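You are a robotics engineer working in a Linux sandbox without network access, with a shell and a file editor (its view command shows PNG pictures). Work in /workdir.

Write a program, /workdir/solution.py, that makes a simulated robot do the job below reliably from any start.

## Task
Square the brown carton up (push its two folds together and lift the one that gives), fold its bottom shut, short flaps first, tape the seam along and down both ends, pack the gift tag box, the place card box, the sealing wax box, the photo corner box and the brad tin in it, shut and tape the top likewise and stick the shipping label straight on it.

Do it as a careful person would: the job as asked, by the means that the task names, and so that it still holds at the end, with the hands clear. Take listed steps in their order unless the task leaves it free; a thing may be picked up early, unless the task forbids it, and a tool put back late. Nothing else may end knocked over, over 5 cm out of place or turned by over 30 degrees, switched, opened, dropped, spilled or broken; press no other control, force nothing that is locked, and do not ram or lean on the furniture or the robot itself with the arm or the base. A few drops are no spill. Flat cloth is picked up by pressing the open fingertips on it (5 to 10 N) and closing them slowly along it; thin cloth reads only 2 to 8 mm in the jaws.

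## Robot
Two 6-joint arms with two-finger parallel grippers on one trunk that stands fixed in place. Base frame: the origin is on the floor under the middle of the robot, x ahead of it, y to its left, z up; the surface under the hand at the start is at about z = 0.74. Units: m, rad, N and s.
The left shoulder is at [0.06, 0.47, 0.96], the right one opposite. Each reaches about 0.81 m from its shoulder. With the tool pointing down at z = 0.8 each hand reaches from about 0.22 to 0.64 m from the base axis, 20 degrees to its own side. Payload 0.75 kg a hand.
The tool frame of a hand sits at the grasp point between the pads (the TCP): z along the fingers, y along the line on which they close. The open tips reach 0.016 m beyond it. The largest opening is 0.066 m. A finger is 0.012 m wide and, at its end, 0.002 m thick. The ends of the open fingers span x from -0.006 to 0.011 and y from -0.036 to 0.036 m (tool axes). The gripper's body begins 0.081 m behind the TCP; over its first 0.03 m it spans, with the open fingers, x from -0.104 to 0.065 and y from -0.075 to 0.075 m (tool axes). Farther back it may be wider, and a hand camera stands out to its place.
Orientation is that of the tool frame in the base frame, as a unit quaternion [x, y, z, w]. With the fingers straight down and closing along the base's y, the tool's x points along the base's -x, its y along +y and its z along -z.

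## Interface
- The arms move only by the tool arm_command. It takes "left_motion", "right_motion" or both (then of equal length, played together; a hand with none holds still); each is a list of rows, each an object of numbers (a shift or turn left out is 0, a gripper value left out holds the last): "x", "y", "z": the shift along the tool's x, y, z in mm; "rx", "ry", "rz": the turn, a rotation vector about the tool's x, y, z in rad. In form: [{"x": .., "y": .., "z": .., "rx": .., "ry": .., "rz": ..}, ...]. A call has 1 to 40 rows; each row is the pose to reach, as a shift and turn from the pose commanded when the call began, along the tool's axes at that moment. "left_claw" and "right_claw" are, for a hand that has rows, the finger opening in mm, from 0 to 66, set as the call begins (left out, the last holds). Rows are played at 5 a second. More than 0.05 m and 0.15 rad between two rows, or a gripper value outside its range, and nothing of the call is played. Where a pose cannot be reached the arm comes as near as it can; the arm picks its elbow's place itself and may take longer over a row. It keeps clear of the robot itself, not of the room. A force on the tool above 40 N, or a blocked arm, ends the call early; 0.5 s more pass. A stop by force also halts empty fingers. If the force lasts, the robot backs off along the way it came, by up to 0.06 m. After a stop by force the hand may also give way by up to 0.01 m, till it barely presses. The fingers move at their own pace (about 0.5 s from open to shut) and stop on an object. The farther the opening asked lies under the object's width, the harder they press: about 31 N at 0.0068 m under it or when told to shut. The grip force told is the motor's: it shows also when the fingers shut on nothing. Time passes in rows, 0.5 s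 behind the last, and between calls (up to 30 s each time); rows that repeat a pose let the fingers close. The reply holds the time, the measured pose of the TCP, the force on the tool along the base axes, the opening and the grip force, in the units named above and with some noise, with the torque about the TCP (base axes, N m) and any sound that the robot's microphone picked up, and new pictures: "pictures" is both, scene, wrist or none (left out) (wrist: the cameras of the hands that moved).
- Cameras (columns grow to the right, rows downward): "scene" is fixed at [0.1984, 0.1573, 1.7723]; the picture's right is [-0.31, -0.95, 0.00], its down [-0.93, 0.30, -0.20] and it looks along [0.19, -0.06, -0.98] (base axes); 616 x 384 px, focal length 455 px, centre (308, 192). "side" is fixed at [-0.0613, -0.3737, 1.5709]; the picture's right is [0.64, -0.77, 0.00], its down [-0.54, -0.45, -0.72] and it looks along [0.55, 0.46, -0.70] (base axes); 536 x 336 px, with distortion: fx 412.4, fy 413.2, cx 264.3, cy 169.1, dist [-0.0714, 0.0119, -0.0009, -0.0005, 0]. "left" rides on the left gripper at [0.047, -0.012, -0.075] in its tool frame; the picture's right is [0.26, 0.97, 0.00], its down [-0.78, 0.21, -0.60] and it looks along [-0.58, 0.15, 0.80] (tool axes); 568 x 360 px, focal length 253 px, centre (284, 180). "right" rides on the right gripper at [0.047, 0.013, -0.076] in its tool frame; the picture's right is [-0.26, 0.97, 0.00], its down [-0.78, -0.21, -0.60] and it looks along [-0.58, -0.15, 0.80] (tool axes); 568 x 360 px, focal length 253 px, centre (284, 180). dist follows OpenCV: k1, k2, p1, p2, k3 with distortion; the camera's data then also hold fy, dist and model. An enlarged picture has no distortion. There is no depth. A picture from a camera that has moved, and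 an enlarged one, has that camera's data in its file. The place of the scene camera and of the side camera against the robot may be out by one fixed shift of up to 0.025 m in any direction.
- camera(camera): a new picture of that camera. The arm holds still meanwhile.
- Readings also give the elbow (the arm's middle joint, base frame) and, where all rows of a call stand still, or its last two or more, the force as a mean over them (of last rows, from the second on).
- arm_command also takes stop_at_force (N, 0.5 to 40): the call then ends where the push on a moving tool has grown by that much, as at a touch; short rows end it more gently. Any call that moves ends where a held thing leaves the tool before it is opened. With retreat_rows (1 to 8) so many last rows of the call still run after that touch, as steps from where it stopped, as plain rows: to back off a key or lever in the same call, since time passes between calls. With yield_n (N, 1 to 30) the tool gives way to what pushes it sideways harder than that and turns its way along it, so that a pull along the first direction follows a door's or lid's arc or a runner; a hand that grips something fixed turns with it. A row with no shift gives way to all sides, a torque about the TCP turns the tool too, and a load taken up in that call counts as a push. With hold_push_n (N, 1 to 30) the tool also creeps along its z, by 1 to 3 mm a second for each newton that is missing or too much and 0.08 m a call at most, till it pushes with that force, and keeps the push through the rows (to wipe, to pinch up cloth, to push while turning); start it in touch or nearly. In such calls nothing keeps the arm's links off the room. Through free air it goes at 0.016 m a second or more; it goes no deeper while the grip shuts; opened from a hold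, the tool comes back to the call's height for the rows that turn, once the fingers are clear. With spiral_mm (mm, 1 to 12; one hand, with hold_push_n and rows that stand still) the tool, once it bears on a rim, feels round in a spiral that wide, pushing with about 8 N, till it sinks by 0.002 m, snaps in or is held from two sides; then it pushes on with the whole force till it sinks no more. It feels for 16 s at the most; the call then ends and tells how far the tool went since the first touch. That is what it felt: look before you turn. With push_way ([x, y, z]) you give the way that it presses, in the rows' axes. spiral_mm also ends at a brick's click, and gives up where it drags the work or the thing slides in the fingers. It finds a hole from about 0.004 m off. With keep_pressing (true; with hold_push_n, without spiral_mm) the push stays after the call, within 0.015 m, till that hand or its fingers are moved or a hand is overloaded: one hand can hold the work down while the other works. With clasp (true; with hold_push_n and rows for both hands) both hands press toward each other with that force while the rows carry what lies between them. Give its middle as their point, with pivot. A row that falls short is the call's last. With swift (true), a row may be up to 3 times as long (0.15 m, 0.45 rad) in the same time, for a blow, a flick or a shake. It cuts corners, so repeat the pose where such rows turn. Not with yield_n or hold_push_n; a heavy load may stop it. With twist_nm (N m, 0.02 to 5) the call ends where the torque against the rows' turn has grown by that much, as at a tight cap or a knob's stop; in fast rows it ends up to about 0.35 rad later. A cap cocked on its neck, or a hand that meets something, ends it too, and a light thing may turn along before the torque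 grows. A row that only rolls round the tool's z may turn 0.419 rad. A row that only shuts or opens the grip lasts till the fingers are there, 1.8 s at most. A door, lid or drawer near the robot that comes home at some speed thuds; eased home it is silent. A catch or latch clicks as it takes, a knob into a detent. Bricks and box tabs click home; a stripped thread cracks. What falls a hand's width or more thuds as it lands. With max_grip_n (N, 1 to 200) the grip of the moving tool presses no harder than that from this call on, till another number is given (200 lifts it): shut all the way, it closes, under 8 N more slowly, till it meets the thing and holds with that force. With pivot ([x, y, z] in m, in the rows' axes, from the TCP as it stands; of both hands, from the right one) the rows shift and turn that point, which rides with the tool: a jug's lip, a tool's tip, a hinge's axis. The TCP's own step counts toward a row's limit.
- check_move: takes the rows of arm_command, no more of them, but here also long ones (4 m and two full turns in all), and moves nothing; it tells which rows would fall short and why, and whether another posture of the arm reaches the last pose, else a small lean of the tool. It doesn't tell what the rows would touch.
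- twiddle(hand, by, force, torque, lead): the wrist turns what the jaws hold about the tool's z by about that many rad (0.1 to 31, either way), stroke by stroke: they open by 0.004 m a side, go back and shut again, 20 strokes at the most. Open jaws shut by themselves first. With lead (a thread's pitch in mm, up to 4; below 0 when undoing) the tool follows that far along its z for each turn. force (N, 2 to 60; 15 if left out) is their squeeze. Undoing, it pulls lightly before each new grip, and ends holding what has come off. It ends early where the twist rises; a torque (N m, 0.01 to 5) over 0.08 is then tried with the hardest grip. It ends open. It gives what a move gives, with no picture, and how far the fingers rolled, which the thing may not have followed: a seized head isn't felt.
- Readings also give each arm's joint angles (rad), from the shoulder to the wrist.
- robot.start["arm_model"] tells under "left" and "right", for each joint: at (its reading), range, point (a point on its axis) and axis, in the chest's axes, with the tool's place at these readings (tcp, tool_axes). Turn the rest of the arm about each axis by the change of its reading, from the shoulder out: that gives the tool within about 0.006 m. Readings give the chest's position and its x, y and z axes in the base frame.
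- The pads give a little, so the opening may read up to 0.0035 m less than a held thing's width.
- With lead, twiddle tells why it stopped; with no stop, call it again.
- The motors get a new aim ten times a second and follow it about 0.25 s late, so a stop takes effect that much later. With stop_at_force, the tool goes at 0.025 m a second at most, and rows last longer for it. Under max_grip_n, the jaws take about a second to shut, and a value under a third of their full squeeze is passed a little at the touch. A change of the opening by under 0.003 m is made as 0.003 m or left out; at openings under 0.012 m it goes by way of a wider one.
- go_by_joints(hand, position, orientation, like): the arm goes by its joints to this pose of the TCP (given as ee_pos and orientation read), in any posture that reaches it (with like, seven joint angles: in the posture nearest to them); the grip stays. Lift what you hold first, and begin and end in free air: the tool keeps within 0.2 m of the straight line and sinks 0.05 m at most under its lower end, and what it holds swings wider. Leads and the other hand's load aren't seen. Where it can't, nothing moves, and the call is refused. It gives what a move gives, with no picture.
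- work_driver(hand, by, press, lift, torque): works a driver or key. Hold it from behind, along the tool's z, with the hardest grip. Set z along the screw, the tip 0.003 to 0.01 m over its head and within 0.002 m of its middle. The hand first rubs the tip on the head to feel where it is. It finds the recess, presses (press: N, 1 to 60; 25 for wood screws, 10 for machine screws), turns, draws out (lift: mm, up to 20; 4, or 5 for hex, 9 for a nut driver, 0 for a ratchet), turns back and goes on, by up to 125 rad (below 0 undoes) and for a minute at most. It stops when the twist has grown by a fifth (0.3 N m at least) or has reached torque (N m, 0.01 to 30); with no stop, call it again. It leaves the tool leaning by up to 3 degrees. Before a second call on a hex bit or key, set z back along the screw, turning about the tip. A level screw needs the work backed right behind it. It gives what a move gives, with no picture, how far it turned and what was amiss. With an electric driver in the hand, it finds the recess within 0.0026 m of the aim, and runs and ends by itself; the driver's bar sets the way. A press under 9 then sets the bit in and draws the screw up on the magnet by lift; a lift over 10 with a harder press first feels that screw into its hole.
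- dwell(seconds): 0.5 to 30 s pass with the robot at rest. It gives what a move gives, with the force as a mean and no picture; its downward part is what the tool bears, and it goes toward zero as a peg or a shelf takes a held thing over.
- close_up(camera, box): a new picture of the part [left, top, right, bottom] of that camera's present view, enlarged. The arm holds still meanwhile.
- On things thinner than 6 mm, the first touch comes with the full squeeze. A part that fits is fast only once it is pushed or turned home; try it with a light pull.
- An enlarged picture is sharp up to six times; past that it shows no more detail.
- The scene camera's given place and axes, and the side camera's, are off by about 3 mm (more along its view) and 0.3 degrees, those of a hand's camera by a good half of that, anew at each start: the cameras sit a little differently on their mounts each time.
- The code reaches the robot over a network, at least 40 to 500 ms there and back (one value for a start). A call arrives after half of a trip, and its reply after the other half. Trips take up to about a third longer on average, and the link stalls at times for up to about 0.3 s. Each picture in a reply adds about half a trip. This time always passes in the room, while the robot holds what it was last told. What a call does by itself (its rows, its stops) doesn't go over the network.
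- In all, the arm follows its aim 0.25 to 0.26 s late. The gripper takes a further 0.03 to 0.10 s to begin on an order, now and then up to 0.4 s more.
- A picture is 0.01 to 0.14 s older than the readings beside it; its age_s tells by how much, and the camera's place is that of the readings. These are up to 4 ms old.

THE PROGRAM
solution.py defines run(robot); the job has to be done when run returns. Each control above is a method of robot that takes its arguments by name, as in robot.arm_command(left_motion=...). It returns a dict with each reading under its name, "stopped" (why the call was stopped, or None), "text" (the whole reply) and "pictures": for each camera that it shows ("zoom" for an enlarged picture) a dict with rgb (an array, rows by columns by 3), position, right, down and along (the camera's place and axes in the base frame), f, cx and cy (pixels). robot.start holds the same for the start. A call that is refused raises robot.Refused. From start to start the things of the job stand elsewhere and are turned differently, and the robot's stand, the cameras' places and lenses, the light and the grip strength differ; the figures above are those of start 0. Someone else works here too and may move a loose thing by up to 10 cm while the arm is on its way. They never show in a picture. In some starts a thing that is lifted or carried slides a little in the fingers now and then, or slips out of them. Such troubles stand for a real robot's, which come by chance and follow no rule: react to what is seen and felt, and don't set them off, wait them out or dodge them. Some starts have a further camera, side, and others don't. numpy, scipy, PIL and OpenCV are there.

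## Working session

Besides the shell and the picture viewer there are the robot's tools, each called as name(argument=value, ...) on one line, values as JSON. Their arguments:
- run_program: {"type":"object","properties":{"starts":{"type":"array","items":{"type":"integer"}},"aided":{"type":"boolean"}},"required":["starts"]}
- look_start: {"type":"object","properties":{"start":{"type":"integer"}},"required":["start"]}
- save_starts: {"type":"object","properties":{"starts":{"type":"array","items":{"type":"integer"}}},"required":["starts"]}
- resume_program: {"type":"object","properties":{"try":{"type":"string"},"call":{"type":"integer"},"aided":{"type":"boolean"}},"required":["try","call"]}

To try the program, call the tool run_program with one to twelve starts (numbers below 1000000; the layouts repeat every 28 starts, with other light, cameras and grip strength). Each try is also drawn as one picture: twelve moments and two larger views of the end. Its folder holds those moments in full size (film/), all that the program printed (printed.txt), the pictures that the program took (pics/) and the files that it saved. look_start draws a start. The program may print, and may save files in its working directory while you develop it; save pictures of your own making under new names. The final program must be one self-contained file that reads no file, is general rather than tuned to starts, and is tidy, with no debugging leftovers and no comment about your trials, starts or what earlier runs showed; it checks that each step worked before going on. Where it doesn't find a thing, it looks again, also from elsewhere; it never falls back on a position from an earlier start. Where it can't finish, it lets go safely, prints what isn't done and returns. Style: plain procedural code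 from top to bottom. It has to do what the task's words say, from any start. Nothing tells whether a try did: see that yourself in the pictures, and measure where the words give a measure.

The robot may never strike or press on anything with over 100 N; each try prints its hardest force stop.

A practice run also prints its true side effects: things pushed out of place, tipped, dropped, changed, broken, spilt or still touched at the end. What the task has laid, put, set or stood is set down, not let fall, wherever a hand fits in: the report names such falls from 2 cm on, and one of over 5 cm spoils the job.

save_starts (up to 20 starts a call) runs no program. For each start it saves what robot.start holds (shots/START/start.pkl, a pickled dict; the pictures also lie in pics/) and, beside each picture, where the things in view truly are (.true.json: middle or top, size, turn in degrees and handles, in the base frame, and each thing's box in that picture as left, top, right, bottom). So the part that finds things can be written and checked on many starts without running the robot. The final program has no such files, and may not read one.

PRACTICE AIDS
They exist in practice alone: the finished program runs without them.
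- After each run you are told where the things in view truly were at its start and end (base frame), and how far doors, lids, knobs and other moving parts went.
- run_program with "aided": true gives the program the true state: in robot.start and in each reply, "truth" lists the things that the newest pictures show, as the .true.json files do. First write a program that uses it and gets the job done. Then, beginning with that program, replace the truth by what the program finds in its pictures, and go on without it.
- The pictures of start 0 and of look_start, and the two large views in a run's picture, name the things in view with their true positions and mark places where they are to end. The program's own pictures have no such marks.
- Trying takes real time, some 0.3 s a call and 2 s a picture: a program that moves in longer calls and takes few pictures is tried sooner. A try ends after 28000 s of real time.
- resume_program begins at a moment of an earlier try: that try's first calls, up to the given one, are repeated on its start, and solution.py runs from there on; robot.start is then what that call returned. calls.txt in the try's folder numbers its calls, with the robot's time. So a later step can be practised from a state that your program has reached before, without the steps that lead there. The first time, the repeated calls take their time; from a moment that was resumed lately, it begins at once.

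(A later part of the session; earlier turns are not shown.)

```bash
cd /workdir && cat src/p7_taping.py
```

```text
# ------------------------------------------------------------------ the tape gun

# The gun's frame sits in its roller: x runs up the handle, y toward the roll and z along the roller.
GUN = dict(runs=0)      # how it rests or sits in the hand, where it belongs, and how often the strip in hand has been run
GUN_GRIP = inverse(tip(np.array([0.18, 0.033, 0.026]), frame(Z, -X)))
GUN_ROLL = np.array([0.106, 0.06, 0])
GUN_BODY = np.vstack([disc(0, 0, 0.0125, (-0.029, 0.029)), disc(*GUN_ROLL[:2], 0.053, (-0.029, 0.022)),
                      corners((0.2, 0.25, 0.297), (0.022, 0.044), (-0.012, 0.012))])
# For each way that it may come to rest: how far it is rolled and pitched, and the roll that tips it into the next better one.
GUN_RESTS = {'flat': (0, 0, 0), 'on its roll': (-90, -21, 50), 'on its back': (90, 7, -50), 'face down': (180, 0, -75)}
GUN_WEIGHT, GUN_CENTRE, SHOULDER_TORQUE = 4.2, np.array([0.133, 0.045, 0]), 14.6
# With the forearm level, the wrist swings from the posture that picks the gun up to the one that tapes.
CARRY = np.array([[0.38, 0.22, 1.44, 1.57, bend, -1.57] for bend in (1.5, 0.45, -0.45)])
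# The roller's way, as (along the seam, over the top, lean of the handle).
TO_WALL = [(-0.18, 0.04, -15), (-0.15, -0.01, -60), (-0.143, -0.037, -60), (-0.135, -0.035, -60)]
UP_WALL = [(-0.126, -0.034, -60), (-0.126, -0.015, -63), (-0.126, 0.035, -63)]
TO_TOP = [(-0.108, 0.035, 5), (-0.101, 0.0125, 5)]
ALONG_TOP = [(-0.055, 0.0125, 5), (0.04, 0.0125, 5)]
TEAR_OFF = [(0.03, 0.055, 0), (-0.065, 0.06, 0)]


def rolling(spot, stations, grip):
    """The tool poses that put the gun's roller at these stations."""
    a, n = heading(spot[2]), heading(spot[2] - 90)
    return [pose(on_top(spot, along - 0.003, 0, up), frame(n, Z * np.cos(lean * DEG) + a * np.sin(lean * DEG))) @ inverse(grip)
            for along, up, lean in stations]


def resting_gun(spot, rest='flat'):
    """The gun's frame when the middle of its roll is over this spot."""
    roll, pitch, _ = GUN_RESTS[rest]
    R = rot(X, roll * DEG) @ rot(Z, pitch * DEG) @ np.diag([-1, 1, -1])
    return placed(spot, TABLE - (GUN_BODY @ R[2]).min()) @ pose(-(R @ GUN_ROLL) * [1, 1, 0], R)


def holding(spot, along=0.09):
    """The left hand's open fingers keep both long flaps down, ahead of the strip."""
    return tip(on_top(spot, along, 0, 0.002), tool(spot[2] + 180, 52))


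def gun_spare(path, skip, grip=GUN_GRIP):
    """How much the right arm has to spare on this joint path with the gun in its hand: in joints, strength and room."""
    poses = [forward('right', q) for q in path]
    strain = 0
    for q, T in zip(path, poses):
        lever = apply(T @ grip, GUN_CENTRE) - SHOULDER['right']
        strain = max(strain, abs(torques('right', q)[0][1]) + GUN_WEIGHT * lever @ heading(q[0] / DEG))
    body, skip = np.vstack([apply(T @ grip, GUN_BODY) for T in poses]), skip + ('table',)
    return [min(slack(q - ARM['right']['offset']) for q in path) - 0.04, np.abs(path[:, 4]).min() - 0.15, 0.1 * (SHOULDER_TORQUE - strain),
            8 * room('right', poses, 0.022, skip), 8 * clearance(body, skip)]


def taping_path(spot):
    way = rolling(spot, TO_WALL + UP_WALL + TO_TOP + ALONG_TOP + TEAR_OFF, gripped([4, 0, 5, 3]))
    found = [postures('right', T) for T in way]
    if not all(found):
        raise Failed('the seam is out of reach')
    return np.array([min(both, key=lambda q: q[4]) for both in found])


def taping_spare(spot):
    """What there is to spare in all the steps that are done with the carton at this spot."""
    try:
        path = taping_path(spot)
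    except Failed:
        return [-1]
    skip = ('carton',)
    grasping = apply(resting_gun(SPOT['tape gun']) @ inverse(GUN_GRIP), hand_points('right', 0.05))
    return (gun_spare(path, ('carton', 'tape gun')) + [2 * (spot[0] - STATE['mat'][0] + 0.195), 0.3 - 0.02 * abs(spot[2] - 133)]
            + [4 * clearance(disc(*spot[:2], 0.137, (0.745,)), ('table', 'carton')) - 0.02]
            + [5 * distance(grasping, spot, LENGTH / 2, BREADTH / 2, 1) - 0.03]
            + [max(spare(hand, way[:2] + way[-3:], 0.066, skip) for way in crease_ways(spot, hand)[::2]) for hand in SIDE]
            + [max(spare(hand, way, 0, skip) for way in long_flap_ways(spot, hand, (95,))[:2]) for hand in SIDE]
            + [max(spare(hand, way[1:], 0, skip) for way in swinging_ways(hand, spot, spot - 95 * Z, spot[2], LENGTH / 2)[1:3])
               for hand in SIDE]
            + [spare('left', [T], 0.066, skip) + 0.05 for T in (holding(spot), holding(spot, 0), drag_way([spot])[1])])


def plan_taping():
    """Choose where the carton is shut and taped."""
    starts = [(x, y, turn) for x in (0.36, 0.39, 0.42) for y in (-0.07, -0.03, 0.01, 0.05) for turn in (128, 138)]
    PLACE['taping'] = best_plan(taping_spare, starts, [0.02, 0.02, 6])


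def raising(spot, askew, pull, sideways, turn):
    """The gun is stood up on its front end, which is drawn along the table only while the gun is fairly flat."""
    lying, grasp, foot = resting_gun(spot), inverse(GUN_GRIP)[:3, 3], 0.029 * Z

    def axes(t):
        return rot(Z, (askew + turn * t * t) * DEG) @ rot(heading(spot[2] + 90 - sideways), 78 * t * DEG) @ lying[:3, :3]

    first, last = (apply(lying, grasp) - pull * t * heading(spot[2]) + axes(t) @ (foot - grasp) for t in (0, 1))
    way = []
    for t in np.linspace(0, 1, 16):
        p = first + (last - first) * min(1, 1.8 * t) - axes(t) @ foot
        way.append(pose(np.r_[p[:2], TABLE - 0.001 - (GUN_BODY @ axes(t)[2]).min()], axes(t)))
    return [shifted(way[0], 0.08 * Z)] + way + [shifted(way[-1], 0.07 * Z)]


def carry_stops(q):
    """The stops on the way to taping, for a wrist that is bent to the side that it is at these joint angles."""
    return CARRY * np.where([0, 0, 0, 1, 0, 1], np.sign(q[3]), 1)


def plan_raising(spot, grip):
    """The right arm's joint path from over the lying gun to where the gun hangs from the hand, and what it has to spare there."""
    behind = bearing(np.r_[spot[:2], 0] - SHOULDER['right']) - spot[2] - 180

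    def path_of(x, step=1.0):
        way = [T @ inverse(grip) for T in raising(spot, *x)]
        side = np.sign(wrap(x[0] - x[2] + x[3] - behind, 360))
        start = nearest('right', way[0], np.array([0.4, 0.4, 1.8, 0, 1, -1.8 * side]))
        return [start] + [trace({'right': nearest('right', a, start)}, {'right': [b]}, step, 1)['right'] for a, b in zip(way, way[1:])]

    def margins(x):
        try:
            path = np.vstack(path_of(x))
        except Failed:
            return [-1]
        path = np.vstack([path, np.linspace(path[-1], carry_stops(path[-1])[0], 6)])
        return gun_spare(path, ('tape gun',), grip) + [0.2 - 0.006 * abs(x[0]), 0.4 - 2 * x[1]]

    turns = sorted(wrap(behind + np.array([65, 85, 105, -65, -85, -105]), 360), key=abs)[:3]
    starts = [(askew * np.sign(turn), pull, -20 * np.sign(turn), turn - 20 * np.sign(turn))
              for askew in (0, 12) for pull in (-0.02, 0.02, 0.06) for turn in turns]
    best = best_plan(margins, starts, [5, 0.02, 12, 12])
    return path_of(best, 0.015), min(margins(best))


def bear(weight):
    """The right arm takes over so much of the gun's weight."""
    grip = gripped(GUN['seat'])
    ARM['right']['load'] = (apply(grip, GUN_CENTRE) * (weight == GUN_WEIGHT), weight * Z)
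    ARM['right']['held'] = apply(grip, GUN_BODY) if weight else np.zeros((0, 3))


def gripped(x):
    """The gun's frame in the hand's, if it has pitched and twisted by x[:2] degrees and slid by x[2:] mm."""
    return pose([x[2] / 1000, 0, x[3] / 1000], rot(Z, x[1] * DEG) @ rot(Y, -x[0] * DEG)) @ GUN_GRIP


def gun_parts(picture, T):
    """The blue handle and hub, the orange roll and the shiny side plate, which may show any colour; nearer ones last."""
    eye = apply(inverse(T), picture['pose'][:3, 3])
    handle = np.vstack([corners((0.172, 0.29), (0.022, 0.044), (-0.0145, 0.0145)), corners((0.167, 0.294), (0.026, 0.04), (-0.01, 0.01))])
    parts = [(2, disc(0.106, 0.06, 0.053, (-0.024, 0.024))), (1, disc(0.106, 0.06, 0.035, (0.024 * np.sign(eye[2]),)))]
    parts.insert(2 * int(eye[0] > 0.16), (1, handle))
    if eye[2] > 0.027:
        parts.append((3, np.vstack([disc(0, 0, 0.015, (0.027,)), disc(0.106, 0.06, 0.03, (0.027,)), corners((0.19,), (0.02, 0.046), (0.027,))])))
    return [(number, apply(T, points)) for number, points in parts]


def fit_grip(pictures, T, guess):
    clues = [[clue(picture, names) for names in ('blue', 'orange wood')] for picture in pictures]
    for picture, fields in zip(pictures, clues):
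        image = paint(picture, gun_parts(picture, T @ gripped(guess)))
        for number, weight in enumerate((1, 0.4)):
            fields[number] = fields[number] * weight / (np.count_nonzero(image == number + 1) + 2000)

    def score(x):
        seen = sum(agreement(picture, gun_parts(picture, T @ gripped(x)), fields)[0] for picture, fields in zip(pictures, clues))
        return seen - 0.002 * np.sum(np.minimum(((x - [guess[0], 0, guess[2], guess[3]]) / [15, 1.5, 10, 4]) ** 2, [25, 400, 25, 25]))

    slid = max((guess + [pitch, 0, along, out] for pitch in (-12, 0, 12) for along in (0, 30, 60, 90) for out in (0, 16, 32)), key=score)
    x = max((climb(score, start, [4, 1, 4, 2], 2) for start in (guess, guess + [10, 0, 0, 0], slid)), key=score)
    return minimize(lambda y: -score(y), x, method='Nelder-Mead', options=dict(initial_simplex=x + 2 * np.eye(5, 4), maxfev=150)).x


def see_grip():
    """See how the gun sits in the hand. Tells whether that is still as before."""
    T, before = actual('right'), GUN['seat']
    if not 0.012 < width('right') < 0.032:
        bear(0)
        raise Failed('the tape gun has left the hand')
    GUN['seat'] = fit_grip([take('right'), look_at(apply(T @ gripped(before), GUN_BODY), 0.06)], T, before) * [1, 0, 1, 1]
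    bear(GUN_WEIGHT)
    return np.abs(GUN['seat'] - before).max() < 8


def check_grip():
    see_grip()
    if (np.abs(GUN['seat']) > [14, 1, 28, 16]).any():
        raise Failed('the tape gun has slid in the hand')


def fit_gun(pictures, rest, guess, reach):
    """How well the gun matches these pictures if it rests in this way, and its spot."""
    clues = [[clue(picture, 'blue'), clue(picture, 'orange') + share(picture, 'wood card')] for picture in pictures]

    def model(picture, spot):
        T = resting_gun(spot, rest)
        return gun_parts(picture, T) + [(2, apply(T, disc(0, 0, 0.0125, (-0.024, 0.024))))] * ('on its' in rest)

    def score(spot):
        return sum(agreement(picture, model(picture, spot), fields)[0] for picture, fields in zip(pictures, clues))

    spot = scan(pictures[0], lambda x: model(pictures[0], x), clues[0], np.array(guess, float), reach, np.arange(-180, 180, 10))
    spot = climb(score, spot, [0.008, 0.008, 5])
    return score(spot), spot, rest


def search_gun():
    """Find the gun after a fall, however it has come to rest."""
    park()
    middle = np.r_[STATE['mat'] - [0, 0.2], 0]
    pictures = [look_at(around(middle, 0.35), 0)]
    spot = max((fit_gun(pictures, rest, middle, 0.45) for rest in GUN_RESTS), key=lambda fit: fit[0])[1]
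    BLOCKS['tape gun'] = [part_of(spot, -0.03, 0, 0.17, 0.07, 0.9)]
    pictures = [look_at(around(spot, 0.18), 0), look_down(spot)]
    park()
    _, spot, GUN['rest'] = max((fit_gun(pictures, rest, spot, 0.06) for rest in GUN_RESTS), key=lambda fit: fit[0])
    remember('tape gun', spot)
    if GUN['rest'] != 'flat':
        BLOCKS['tape gun'] = [bounding(spot, part) for part in np.split(apply(resting_gun(spot, GUN['rest']), GUN_BODY), (32, 64))]


def look_for_gun():
    """Tells whether the gun lies flat where it belongs. If someone has moved it from there, it belongs where it lies now."""
    spot, match = glance('tape gun', SPOT['tape gun'], 0.13, 40)
    if match > 0.65:
        GUN['rest'] = 'flat'
        remember('tape gun', spot)
    else:
        search_gun()
    spot = SPOT['tape gun']
    if 'place' not in GUN or GUN['rest'] == 'flat' and apart(spot, GUN.get('left at', spot)) > 0.02:
        GUN['place'] = spot
    shift, turn = gap(*[resting_gun(x, rest) @ pose(GUN_CENTRE) for x, rest in ((spot, GUN['rest']), (GUN['place'], 'flat'))])
    GUN.pop('left at', None)
    if shift < 0.028 and turn < 20 * DEG:
        GUN['left at'] = spot
    return 'left at' in GUN


def pick_gun():
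    for _ in range(5):
        (over, down, *up, away), _ = plan_raising(SPOT['tape gun'], GUN_GRIP)
        travel('right', over)
        jaws(right=0.05)
        if still_in_view('tape gun', 'right'):
            GUN.pop('left at', None)
            play({'right': down})
            settle('right')
            jaws(right=0)
            if 0.018 < width('right') < 0.027:
                break
            jaws(right=0.05)
            play({'right': np.vstack([down[::-1], over])})
        park('right')
        look_for_gun()
    else:
        raise Failed('the tape gun could not be picked up')
    GUN['seat'] = np.array([0., 0, 4, 2])
    del BLOCKS['tape gun']
    bear(3)
    play({'right': np.vstack(up)})
    bear(GUN_WEIGHT)
    play({'right': away})
    check_grip()
    for q in carry_stops(away[-1]):
        hop('right', q)
    check_grip()


def put_gun_back():
    """Lay the gun down where it belongs, however it now sits in the hand."""
    if ARM['right']['q'][3] < 0 < ARM['right']['q'][4]:
        for q in carry_stops(ARM['right']['q']):
            hop('right', q)
    if ARM['right']['q'][4] < 0:
        travel('right', CARRY[2])
        hop('right', CARRY[1])
        hop('right', CARRY[0])
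    see_grip()
    for _ in range(3):
        (over, down, *up, away), _ = plan_raising(GUN['place'], gripped(GUN['seat']))
        hop('right', away[-1])
        if see_grip():
            break
        rise('right', by=0.06)
    play({'right': away[::-1]})
    bear(3)
    play({'right': np.vstack([down[-1], *up])[::-1]})
    bear(0)
    jaws(right=0.05)
    play({'right': np.vstack([down[::-1], over])})
    remember('tape gun', GUN['place'])
    park('right')


def handle_of(spot, rest):
    """Where the fingertips take the handle of the resting gun from above."""
    p = apply(resting_gun(spot, rest), [0.19 if rest == 'flat' else 0.22, 0.033, 0])
    return np.r_[p[:2], max(p[2] - 0.02, TABLE + 0.006)]


def handling_ways(moves):
    """Ways to take the resting gun by its handle, make these moves with it and leave it."""
    ways = []
    for tilt in 0, 25, -25:
        for flip in 0, 180:
            way = [T @ tip(handle_of(SPOT['tape gun'], GUN['rest']), tool(SPOT['tape gun'][2] + flip, tilt)) for T in moves]
            way = [shifted(T, max(0, 0.003 - room('right', [T], 0.05, BLOCKS.keys() - {'table'})) * Z) for T in way]
            out, hand = way[-1] @ pose(-0.05 * Z), apply(way[0], hand_points('right', 0.05))
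            if min(distance(hand, *box) for box in BLOCKS['tape gun'][:-1]) > 0.003:
                ways.append([shifted(way[0], 0.09 * Z)] + way + [out, shifted(out, 0.1 * Z)])
    return ways


def handle_gun(way):
    approach('right', way, 0.05)
    go(0.02, right=way[1])
    settle('right')
    if blocked('right'):
        raise Failed('something is in the way beside the tape gun')
    jaws(right=0)
    go(0.01, 0.06, right=way[2:-2])
    jaws(right=0.05)
    go(0.015, right=way[-2:])
    park('right')


def slide_gun(turn):
    """Draw the gun along the table toward its place and turn it by this much, or as far as there is room for."""
    spot, rest, skip = SPOT['tape gun'], GUN['rest'], ('table', 'tape gun')
    start, body, options = handle_of(spot, rest), apply(resting_gun(spot, rest), GUN_BODY), []
    shift = (handle_of(GUN['place'], 'flat') - start) * [1, 1, 0]
    for drawn, turned, pace in corners((1, 0.6, 0.3), (turn, turn / 2, 0), (0.5, 2)):
        moves = [pose(start + t * drawn * shift, rot(Z, turned * t ** pace * DEG)) @ pose(-start) for t in np.linspace(0, 1, 7)]
        free = min(clearance(apply(T, body), skip) for T in moves[2:])
        way = choose('right', handling_ways(moves), 0.05, skip)
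        options.append((min(spare('right', way, 0.05, skip), 5 * free, 0.1) + 0.04 * drawn + 0.0004 * abs(turned), way, moves[-1]))
    _, way, move = max(options, key=lambda option: option[0])
    if ease('right', way)[0] < -0.03:
        toward = unit(np.r_[GUN['place'][:2] - spot[:2], 0])
        return nudge('right', np.r_[spot[:2], 0.76] - 0.08 * toward, 0.1 * toward, 'tape gun')
    handle_gun(way)
    moved = move @ placed(spot)
    remember('tape gun', np.r_[moved[:2, 3], bearing(moved[:3, 0])])


def tipping_way():
    """The way to roll the gun over by its handle until it tips, and what there is to spare for the hand and where the gun lands."""
    spot, roll, skip = SPOT['tape gun'], GUN_RESTS[GUN['rest']][2], ('table', 'tape gun')
    pivot = np.r_[handle_of(spot, GUN['rest'])[:2], TABLE] - 0.02 * np.sign(roll) * heading(spot[2] + 90)
    *moves, landing = (pose(pivot, rot(heading(spot[2]), angle * DEG)) @ pose(-pivot) for angle in [*np.linspace(0, roll, 6), 90 * np.sign(roll)])
    way, landed = choose('right', handling_ways(moves), 0.05, skip), landing @ resting_gun(spot, GUN['rest'])
    return way, min(spare('right', way, 0.05, skip), 5 * clearance(apply(landed, GUN_BODY), skip),
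                    apply(landed, GUN_CENTRE)[0] - STATE['mat'][0] + 0.22)


def tidy_gun():
    """See that the gun lies flat where it belongs."""
    slides = 0
    for _ in range(9):
        if look_for_gun():
            return
        see_carton()
        turn, least = wrap(GUN['place'][2] - SPOT['tape gun'][2], 360), 0.01 - 0.04 * slides
        if GUN['rest'] != 'flat' and tipping_way()[1] > least:
            handle_gun(tipping_way()[0])
            slides = 0
        elif GUN['rest'] == 'flat' and abs(turn) > 40 and plan_raising(SPOT['tape gun'], GUN_GRIP)[1] > least:
            pick_gun()
            put_gun_back()
        else:
            slide_gun(np.clip(turn, -60, 60))
            slides += 1
    raise Failed('the tape gun could not be put back')


# ------------------------------------------------------------------ taping

def press(hand, T, force):
    """Come down on the carton at this pose and stay there, pressing."""
    go(0.015, **{hand: shifted(T, 0.018 * Z)})
    push(hand, -Z)
    go(0.01, **{hand: T})
    push(hand, -force * Z)
    go(hold=2, **{hand: T})


def roll(stations, step, force=(0, 0, 0)):
    """Take the gun's roller through these stations, pressing with this force."""
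    grip = gripped(GUN['seat'])
    push('right', force, grip[:3, 3])
    go(step, right=rolling(SPOT['carton'], stations, grip))


def run_tape():
    """One strip, up the right-hand end wall and along most of the seam, while the left hand holds the carton.

    It first holds it in the middle, so that the roller can't tip it, and later makes way for the roller."""
    approach('left', [shifted(holding(SPOT['carton']), up * Z) for up in (0.1, 0)], 0.066)
    if not still_there():
        raise Failed('the carton has been moved')
    spot, a = SPOT['carton'], heading(SPOT['carton'][2])
    go(left=shifted(holding(spot, 0.005), 0.09 * Z))
    press('left', holding(spot, 0.005), 12)
    expect_carton(STATE['stance'], spot, [90] * 4)
    travel('right', taping_path(spot)[0])
    roll(TO_WALL[:2], 0.03)
    check_grip()
    GUN['runs'] += 1
    roll(TO_WALL[2:], 0.008)
    settle('right')
    for force in (3, 4, 5):
        roll(UP_WALL[:1], 0.004, force * a)
    for _ in range(3):
        beyond = (fingertip('right') - apply(aim('right'), FINGERTIP)) @ a
        if beyond < 0.004:
            break
        SPOT['carton'][:2] += min(beyond - 0.002, 0.007) * a[:2]
        roll(UP_WALL[:1], 0.004, 5 * a)
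    roll(UP_WALL[1:], 0.005, 4.5 * a)
    roll(TO_TOP[:1], 0.01)
    see_grip()
    roll(TO_TOP[1:], 0.005)
    roll(ALONG_TOP[:1], 0.008, -6 * Z)
    rise('left', by=0.018)
    press('left', holding(spot), 12)
    roll(ALONG_TOP[1:], 0.008, -6 * Z)
    roll(TEAR_OFF, 0.01)
    see_grip()
    travel('right', CARRY[2])
    rise('left', by=0.06)
    park('left')


def contrast(picture, places):
    """How much redder, bluer and lighter the carton is near its middle than beside it: for both sides, at each (along, up)."""
    def tones(acrosses):
        points = np.array([[on_top(SPOT['carton'], along, across, up) for across in acrosses] for along, up in places])
        return np.median([sample(picture, image, points, np.nan) for image in colours(picture)], axis=2)

    return np.array([tones(side * np.linspace(0.004, 0.016, 4)) - tones(side * np.linspace(0.04, 0.056, 5)) for side in (1, -1)])


def strip_holds():
    """Look at the strip: on the seam with the scene camera, on the end wall with the right hand's.

    Tape is less blue than the card, unless it shines; the gap between open flaps is dark."""
    spot = see_carton()
    seam = contrast(look_at(around(spot, 0.13, 0.91), 0), [(along, 0) for along in np.arange(-0.105, 0.02, 0.01)])
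    views = [[tip(on_top(spot, 0.0003 * turn - 0.16, -0.0007 * turn, 0.03), tool(spot[2] - turn, tilt))]
             for turn in (0, 25, 50) for tilt in (25, 10)]
    approach('right', choose('right', views, 0.066), 0.066)
    wall = contrast(take('right'), [(-LENGTH / 2, up) for up in np.arange(-0.032, -0.007, 0.004)])
    park('right')
    on_seam = (np.linalg.norm(seam, axis=1) > 0.045) & (seam[:, 2] > -0.33)
    return on_seam.all(0).mean() > 0.65 and (wall[:, 1] < -0.13).any(0).mean() > 0.8


def line_up():
    """See that the carton stands where it is taped, and nowhere that the right arm is too weak for."""
    for _ in range(3):
        if apart(see_carton(), PLACE['taping']) > 0.03:
            swing_to(PLACE['taping'])
        if gun_spare(taping_path(SPOT['carton']), ())[2] > 0:
            return
        PLACE['taping'] = PLACE['taping'] - [0.003, 0, 4]
        swing_to(PLACE['taping'])


def lay_strip():
    tidy_gun()
    while not (GUN['runs'] and strip_holds()):
        if GUN['runs'] == 3:
            STATE['doubts'].append('a strip of tape does not seem to hold')
            break
        line_up()
        pick_gun()
        run_tape()
        put_gun_back()
        tidy_gun()
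    GUN['runs'] = 0


def turn_round():
    swing_to(PLACE['taping'] - [0, 0, 180])
    expect_carton(STATE['stance'], SPOT['carton'][:3] + [0, 0, 180])
```

```bash
cd /workdir && cat src/p5_carton.py src/p9_run.py
```

```text
# ------------------------------------------------------------------ squaring and turning the carton

PLACE = {}      # where on the table each part of the job is done


def come_near(ways, opening):
    """Bring both hands to the start of their ways, which is in free air."""
    for hand, way in ways.items():
        approach(hand, way)
    jaws(left=opening, right=opening)


def still_there(within=0.012):
    """See whether the carton has stayed where it was, and the hands near it did not have to leave for that look."""
    before, hands = SPOT['carton'], [aim(hand) for hand in SIDE]
    return apart(see_carton(), before) < within and np.allclose(hands, [aim(hand) for hand in SIDE])


def come_to_carton(plan, opening):
    """Bring both hands to the start of the ways that the plan gives for the carton's spot, again if it is moved meanwhile."""
    for _ in range(4):
        ways = plan(SPOT['carton'][:3])
        come_near(ways, opening)
        if still_there():
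            return ways
    raise Failed('the carton keeps being moved')


def rise(*hands, by=0.1):
    for hand in hands:
        push(hand, np.zeros(3))
    go(**{hand: shifted(aim(hand), by * Z) for hand in hands})


def nudge(hand, start, move, name):
    """Come down beside a thing with shut fingertips, and push them along this move."""
    points = [start + 0.12 * Z, start, start + move, start + 0.6 * move + 0.12 * Z]
    ways = [[tip(p, tool(bearing(start - SHOULDER[hand]) + turn, tilt)) for p in points] for tilt in (5, 20, 35, 50) for turn in (0, -40, 40)]
    way = max(ways, key=lambda way: min(spare(hand, way, 0, (name,)), spare(hand, way[:2], 0), 0.08))
    approach(hand, way, 0)
    go(0.015, **{hand: way[1]})
    go(0.008, **{hand: way[2]})
    go(**{hand: way[3]})
    park(hand)


def clasp(spot, across, z, turned, off):
    """Both hands flat on the carton's end walls, so far off them, having turned it away from the robot by so much."""
    a = heading(spot[2])
    forth = rot(a, turned * DEG) @ heading(spot[2] - 90)
    poses = {}
    for hand, side in SIDE.items():
        R = frame(-side * a * np.cos(10 * DEG) + forth * np.sin(10 * DEG), forth)
        poses[hand] = pose(at(spot, side * (LENGTH / 2 + off), across, z) - R @ [-0.004, 0, 0.015], R)
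    return poses


def clasp_spare(spot, across, z):
    ways = together([clasp(spot, across, z, 0, 0.02), clasp(spot, across, z, 0, -0.008), clasp(spot, across, 0.915, 90, 0)])
    return min(spare(hand, way, 0.046, ('carton',)) for hand, way in ways.items())


def plan_middle():
    """Choose the place between the tray and the tape gun where the carton is turned over."""
    near = max(STATE['mat'][0] - MAT_SIZE[0] / 2 + 0.08, 0.4)
    spots = [np.array([x, SPOT['tray'][1] - y, 90]) for x in near + np.arange(0, 0.07, 0.02) for y in np.arange(0.24, 0.33, 0.01)]
    PLACE['middle'] = max(spots, key=lambda spot: clasp_spare(spot, 0, 0.853) - 0.5 * spot[0])


def floor_room(spot):
    """How far the carton would be from the other things if it stood at this spot."""
    a, b = (0.185, 0.123) if STATE['stance'] == 'flat' else (LENGTH / 2, BREADTH / 2)
    return clearance(apply(placed(spot), shell((-a, a), (-b, b), (0.745, 0.746), 0.03)), ('table', 'carton'))


def floor_path(goal):
    """Spots from the carton's place to the goal that keep it clear of the other things."""
    spot, t = SPOT['carton'][:3], np.linspace(0, 1, 9)[:, None]
    paths = [spot + (goal - spot) * np.minimum(1, t * pace) for pace in ([1, 1, 1], [1, 1, 2], [2, 2, 1])]
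    return max(paths, key=lambda path: min(0.02, *map(floor_room, path[1:])))


def slide_flat(goal):
    """Press two fingertips on the flat carton and slide it to the goal."""
    path, ways = floor_path(goal), {}
    for hand, side in SIDE.items():
        points = [at(step, 0.07 * side, 0, TABLE + 0.014) for step in path]
        points = [points[0] + 0.06 * Z, points[0] + 0.012 * Z] + points
        ways[hand] = choose(hand, [[touch(p, tool(bearing(points[6] - SHOULDER[hand]) + turn, tilt)) for p in points]
                                   for tilt in (25, 35, 45) for turn in (0, 20 * side)], 0, ('table', 'carton'))
        approach(hand, ways[hand])
    jaws(left=0, right=0)
    if not still_there():
        return
    go(**{hand: way[1] for hand, way in ways.items()})
    for hand in SIDE:
        push(hand, -6 * Z)
    go(0.008, **{hand: way[2] for hand, way in ways.items()})
    go(0.012, **{hand: way[3:] for hand, way in ways.items()})
    behind = {hand: (aim(hand) - actual(hand))[:3, 3] * [1, 1, 0] for hand in SIDE}
    go(0.012, **{hand: shifted(aim(hand), np.clip(behind[hand], -0.015, 0.015)) for hand in SIDE})
    rise(*SIDE, by=0.08)
    expect_carton('flat', goal)


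def fold_tool(spot, hand, tilt, turn=0):
    return tool(spot[2] + 90 + 90 * SIDE[hand] + turn, tilt, -90 * SIDE[hand])


def folds(spot, angle, squeeze=0.0, slid=0.0, height=0.749, slopes=(0.2, 0.2)):
    """Where the fingertips hold the two folds with the walls at this angle, if they aim into them by squeeze, at these slopes."""
    across, sunk = -0.025 - squeeze / 2, np.interp(angle, (20, 60, 100, 130), (0, 0.005, 0.005, 0))
    low = TABLE + np.interp(angle, (25, 70), (0.0025, 0.0055))
    high = max(height, 0.7435 - sunk + 0.15 * np.sin(angle * DEG))
    return dict(left=at(spot, 0.18 + slid - squeeze, across, low + squeeze * slopes[0]),
                right=at(spot, -0.042 + slid + squeeze - 0.15 * np.cos(angle * DEG), across, high + squeeze * slopes[1]))


def fold_ways(spot, hand, angle=0):
    """Ways for a hand to come down beside its fold."""
    p = folds(spot, angle, -0.012 * (angle > 0))[hand] + 0.012 * (hand == 'left') * heading(spot[2])
    return [[tip(p + up * Z, fold_tool(spot, hand, tilt, turn)) for up in (0.08, 0.014, 0)]
            for turn in (0, 15 * SIDE[hand]) for tilt in ((33, 30) if hand == 'left' else (30, 26))]


def squaring_spare(spot):
    """What there is to spare in opening the carton out at this spot, and in clasping it afterward."""
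    opened = np.r_[at(spot, 0.06 + drift_for(spot), 0, 0)[:2], spot[2]]
    clasping = [spare(hand, [T], 0.046, ('carton',)) + 0.05 for hand, T in clasp(opened, 0, 0.853, 0, 0.02).items()]
    return [8 * floor_room(spot)] + clasping + [max(spare(hand, way[2:], 0, ('table', 'carton')) for way in fold_ways(spot, hand)[1::2])
                                                for hand in SIDE]


def drift_for(spot):
    """How far the carton is slid to the right while it opens, so that it ends up in the middle."""
    return np.clip(PLACE['middle'][1] - spot[1] - 0.07, -0.06, 0)


def open_out(height):
    """Push the two folds together, lift the right one, which gives, and take it well over the top, as it springs back."""
    spot, start = SPOT['carton'][:3], SPOT['carton'][3] * (STATE['stance'] == 'lying')
    if start:
        spot = np.r_[at(spot, 0.075 * np.cos(start * DEG) - 0.07, 0, 0)[:2], spot[2]]
    a, drift, slopes = heading(spot[2]), drift_for(spot) * (start < 60), [0.2, 0.2]
    ways = {hand: choose(hand, fold_ways(spot, hand, start), 0, ('table', 'carton'), 0.04) for hand in SIDE}
    high = choose('right', [[tip(folds(spot, angle, 0, drift)['right'], fold_tool(spot, 'right', 45, turn)) for angle in (90, 140)]
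                            for turn in (0, -15, -30)], 0, ('carton',))[0]

    def hands(angles, squeezes):
        stations = []
        for angle, squeeze in np.broadcast(angles, squeezes):
            points = folds(spot, angle, squeeze / 1000, drift * np.interp(angle, (60, 90), (0, 1)), height + 0.0008, slopes)
            lean = between(ways['right'][-1], high, np.interp(angle, (max(start, 30), 130), (0, 1)))
            stations.append(dict(left=tip(points['left'], ways['left'][-1][:3, :3]), right=tip(points['right'], lean[:3, :3])))
        return together(stations)

    def span():
        return np.linalg.norm(fingertip('left') - fingertip('right'))

    def withdraw():
        go(0.006, **hands([0], -8))
        go(0.01, **{hand: [aim(hand) @ pose(-0.03 * Z), shifted(aim(hand) @ pose(-0.03 * Z), 0.06 * Z)] for hand in SIDE})

    approach('left', ways['left'])
    approach('right', ways['right'] + hands([90, 140], 0)['right'])
    jaws(left=0, right=0)
    if not still_there():
        return
    go(0.015, **{hand: way[1] for hand, way in ways.items()})
    let_down(0.005, left=ways['left'][2], right=hands([start], -12 * (start > 0))['right'][0])
    if not start:
        if fingertip('left')[2] > TABLE + 0.006:
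            return withdraw()
        slopes[:] = min(0.2, 0.8 * sag('left', -a) - 0.2), 0.8 * sag('right', a) - 0.17
        go(0.004, left=hands([0], 4)['left'])
        go(0.005, **hands([0], 14))
        for _ in range(2):
            miss = height + 0.0005 - fingertip('right')[2]
            if abs(miss) < 0.0016:
                break
            go(0.005, **hands([0], 2))
            slopes[1] += np.clip(miss / 0.014, -0.25, 0.25)
            down = hands([0], 0)['right'][0]
            go(0.005, right=[shifted(down, -0.003 * a), shifted(down, 0.014 * Z - 0.003 * a)])
            let_down(0.005, right=down)
            go(0.005, **hands([0], 14))
        flat = span()
        go(0.01, **hands([4, 6, 8, 10, 12, 15, 18, 21, 25], [15, 16, 17, 18, 18, 15, 12, 10, 8]))
        if not 0.004 < flat - span() < 0.015:
            go(0.01, **hands([15, 8, 3, 0], [10, 10, 10, 6]))
            return withdraw()
    go(0.012, **hands(np.r_[np.arange(start or 29, 94, 3), 95], 4))
    go(0.02, left=[shifted(aim('left'), 0.01 * a + 0.03 * Z), shifted(aim('left'), 0.14 * a + 0.18 * Z)])
    go(0.015, right=hands([*range(100, 141, 5), 140, *range(135, 94, -5)], 2)['right']
       + [shifted(hands([92], 0)['right'][0], 0.05 * Z - 0.02 * a)])
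    expect_carton('lying', np.r_[at(spot, 0.06 + drift, 0, 0)[:2], spot[2]], wall=80)


def square_up():
    plan_middle()
    x = PLACE['middle'][0]
    goal = best_plan(lambda spot: squaring_spare(spot) + [0.25 - 0.014 * abs(spot[2] - 90), 0.2 - 3 * abs(spot[0] - x)],
                     [(x + dx, SPOT['tray'][1] - y, turn) for dx in (-0.02, 0.01) for y in (0.32, 0.34) for turn in (84, 90, 96)],
                     [0.015, 0.01, 4])
    enough = min(0.04, min(squaring_spare(goal)) - 0.03)
    for height in (0.749, 0.749, 0.7503, 0.7477, 0.749, 0.7515, 0.7465):
        for _ in range(5 * (STATE['stance'] == 'flat')):
            if apart(SPOT['carton'], goal) < 0.03 and min(squaring_spare(SPOT['carton'][:3])) > enough:
                break
            slide_flat(goal)
            see_carton()
        open_out(height)
        park()
        if STATE['stance'] == 'flat':
            see_carton()
            continue
        seen = see_carton(walls=(80, 55, 30, 8))
        if seen[3] > 70:
            return
        if seen[3] < 10:
            expect_carton('flat', seen)
            see_carton()
    raise Failed('the carton did not open out')


def turn_over(across, z, goal, goal_z, top):
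    """Clasp the carton by its end walls and give it a quarter turn. The goal is where the clasped points end up."""
    def plan(spot):
        start = np.r_[at(spot, 0, across, 0)[:2], spot[2]]
        return together([clasp(start, 0, z + 0.12, 0, 0.04), clasp(start, 0, z, 0, 0.024), clasp(start, 0, z, 0, -0.008)]
                        + [clasp(start + (goal - start) * t / 90, 0, top, t, -0.008) for t in range(0, 91, 5)]
                        + [clasp(goal, 0, goal_z + up, 90, off) for up, off in ((0, -0.008), (0, 0.025), (0.13, 0.04))])

    left, right = come_to_carton(plan, 0.046).values()
    go(left=left[1], right=right[1])
    settle(*SIDE)
    if any(map(blocked, SIDE)):
        raise Failed('something is in the way beside the carton')
    for step, part in (0.005, slice(2, 3)), (0.015, slice(3, -3)), (0.008, slice(-3, -1)), (0.03, slice(-1, None)):
        go(step, left=left[part], right=right[part])
    park()


def shove(by):
    """Push the lying carton along the table with one hand's fingertips, so far to the left."""
    spot, hand = SPOT['carton'][:3], 'right' if by > 0 else 'left'
    side = SIDE[hand]
    wall = side * LENGTH / 2 - 0.06 * np.cos(SPOT['carton'][3] * DEG)
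    way = choose(hand, [[tip(at(spot, wall + shift, 0, z), tool(spot[2] + 90 + 90 * side + turn, tilt))
                         for shift, z in ((0.025 * side, 0.92), (0.025 * side, 0.775), (by, 0.775), (by + 0.03 * side, 0.79), (by + 0.03 * side, 0.92))]
                        for tilt in (40, 50) for turn in (0, 20 * side)], 0, ('carton',))
    approach(hand, way, 0)
    if still_there():
        go(0.02, **{hand: way[1]})
        go(0.01, **{hand: way[2:]})
        expect_carton('lying', np.r_[at(spot, by, 0, 0)[:2], spot[2]], wall=SPOT['carton'][3])
    park(hand)
    see_carton()


def stand_on_top():
    goal = PLACE['middle']
    for _ in range(3):
        spot = SPOT['carton'][:3]
        by = (goal - spot)[:2] @ heading(spot[2])[:2]
        if abs(by) < 0.015 or min(spare(hand, [T], 0.046, ('carton',)) for hand, T in clasp(spot, 0, 0.853, 0, 0.02).items()) > -0.02:
            break
        shove(by)
    turn_over(0, 0.853, goal + [0.025, 0, 0], 0.864, 0.92)
    expect_carton('inverted', goal - [0.01, 0, 0])
    see_carton()


def swinging_ways(hand, spot, end, line, reach, count=2):
    """Ways for shut fingertips to push a wall round, ahead of its middle, then close in on it and shift it to the end spot."""
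    side, turn = SIDE[hand], end[2] - spot[2]
    stations = [(0, 0, 0.02, 0.05), (0, 0, 0.02, 0), *[(t, 0, 0.003, 0) for t in np.linspace(0, 1, count)],
                (1, 0, -0.004, 0), (1, 1, -0.004, 0), (1, 1, 0.02, 0), (1, 1, 0.02, 0.05)]

    def fingers(turned, shift, off, up, tilt, follow):
        now, lead = line + turned * turn, np.clip((1 - turned) * turn, -22, 22)
        p = on_top(spot + shift * (end - spot), 0, 0, up - 0.022) + side * (reach + off) / np.cos(lead * DEG) * heading(now + lead)
        return tip(p, tool(follow * (now - 90) - 90 * side, tilt))

    return [[fingers(*station, tilt, follow) for station in stations] for follow in (0.5, 0.3) for tilt in (45, 38, 55)]


def best_stroke(goal):
    """How much nearer to the goal one stroke brings the carton, the line of the fingertips, their reach, and where it ends."""
    spot, strokes = SPOT['carton'][:3], []
    for quarter, reach in ((0, LENGTH / 2), (90, BREADTH / 2)):
        line = (spot[2] + quarter) % 180
        turn = np.clip(line + goal[2] - spot[2], 36, 144) - line
        along = heading(line + turn)
        end = spot + along * (along @ (goal - spot)) + turn * Z
        strokes.append(((apart(spot, goal) - apart(end, goal)) * (abs(line - 90) < 62), line, reach, end))
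    return max(strokes, key=lambda stroke: stroke[0])


def swing_to(goal):
    """Take the carton between two fingertips and turn it, stroke by stroke, until it stands at the goal."""
    for _ in range(9):
        gain, line, reach, end = best_stroke(goal)
        if gain < 0.014:
            return park()
        ways = {hand: choose(hand, swinging_ways(hand, SPOT['carton'][:3], end, line, reach, 19), 0, ('carton',)) for hand in SIDE}
        come_near(ways, 0)
        if not still_there():
            continue
        go(**{hand: way[1] for hand, way in ways.items()})
        go(0.006, **{hand: way[2] for hand, way in ways.items()})
        go(0.012, **{hand: way[3:] for hand, way in ways.items()})
        expect_carton(STATE['stance'], end)
        see_carton()
    raise Failed('the carton could not be turned round')


def stand_upright():
    goal = PLACE['middle']
    swing_to(goal)
    turn_over(-0.03, 0.864, goal + [0.02, 0, 0], 0.8465, 0.915)
    STATE['taped'] = True
    expect_carton('lying', goal + [0.02, 0, 0], np.zeros(4))
    see_carton()
    turn_over(-0.033, 0.851, goal + [0.0325, 0, 0], 0.824, 0.9)
    expect_carton('upright', goal)
    see_carton()


# ------------------------------------------------------------------ the job

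STEPS = [(calibrate, 'calibrating'), (look_round, 'finding the things'), (square_up, 'squaring the carton up'),
         (stand_on_top, 'standing it on its top'), (fold_shut, 'folding its bottom shut'), (lay_strip, 'taping its bottom from one end'),
         (turn_round, 'turning it round'), (lay_strip, 'taping its bottom from the other end'), (stand_upright, 'standing it upright'),
         (pack, 'packing it'), (fold_shut, 'folding its top shut'), (lay_strip, 'taping its top from one end'),
         (turn_round, 'turning it round'), (lay_strip, 'taping its top from the other end'), (stick_label, 'sticking the label on')]


def let_go():
    """After a mishap: stop pressing, put down what the hands hold, and take them away."""
    for hand in SIDE:
        push(hand, np.zeros(3))
        halted(hand)
    for hand in 'right', 'left':
        if len(ARM[hand]['held']):
            rise(hand, by=0.06)
            if hand == 'left':
                put_thing_down()
            elif 'pinch' not in STATE:
                put_gun_back()
        elif gap(aim(hand), forward(hand, HOME))[0] > 0.05:
            jaws(**{hand: min(width(hand) + 0.02, 0.066)})
            rise(hand, by=np.clip(1 - aim(hand)[2, 3], 0.02, 0.14))
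        park(hand)


def attempt(step):
    """Do a step. Gives the reason if it fails."""
    try:
        step()
    except Exception as why:
        return str(why) or type(why).__name__


def run(robot):
    begin(robot)
    for number, (step, _) in enumerate(STEPS):
        for _ in range(6):
            trouble = attempt(step)
            if not trouble:
                break
            for _ in range(3):
                if not attempt(let_go):
                    break
        else:
            print(f'Stopped, as {trouble}. Not done: ' + ', '.join(name for _, name in STEPS[number:]) + '.')
            break
    for doubt in STATE['doubts']:
        print(f'Perhaps not done: {doubt}.')
```

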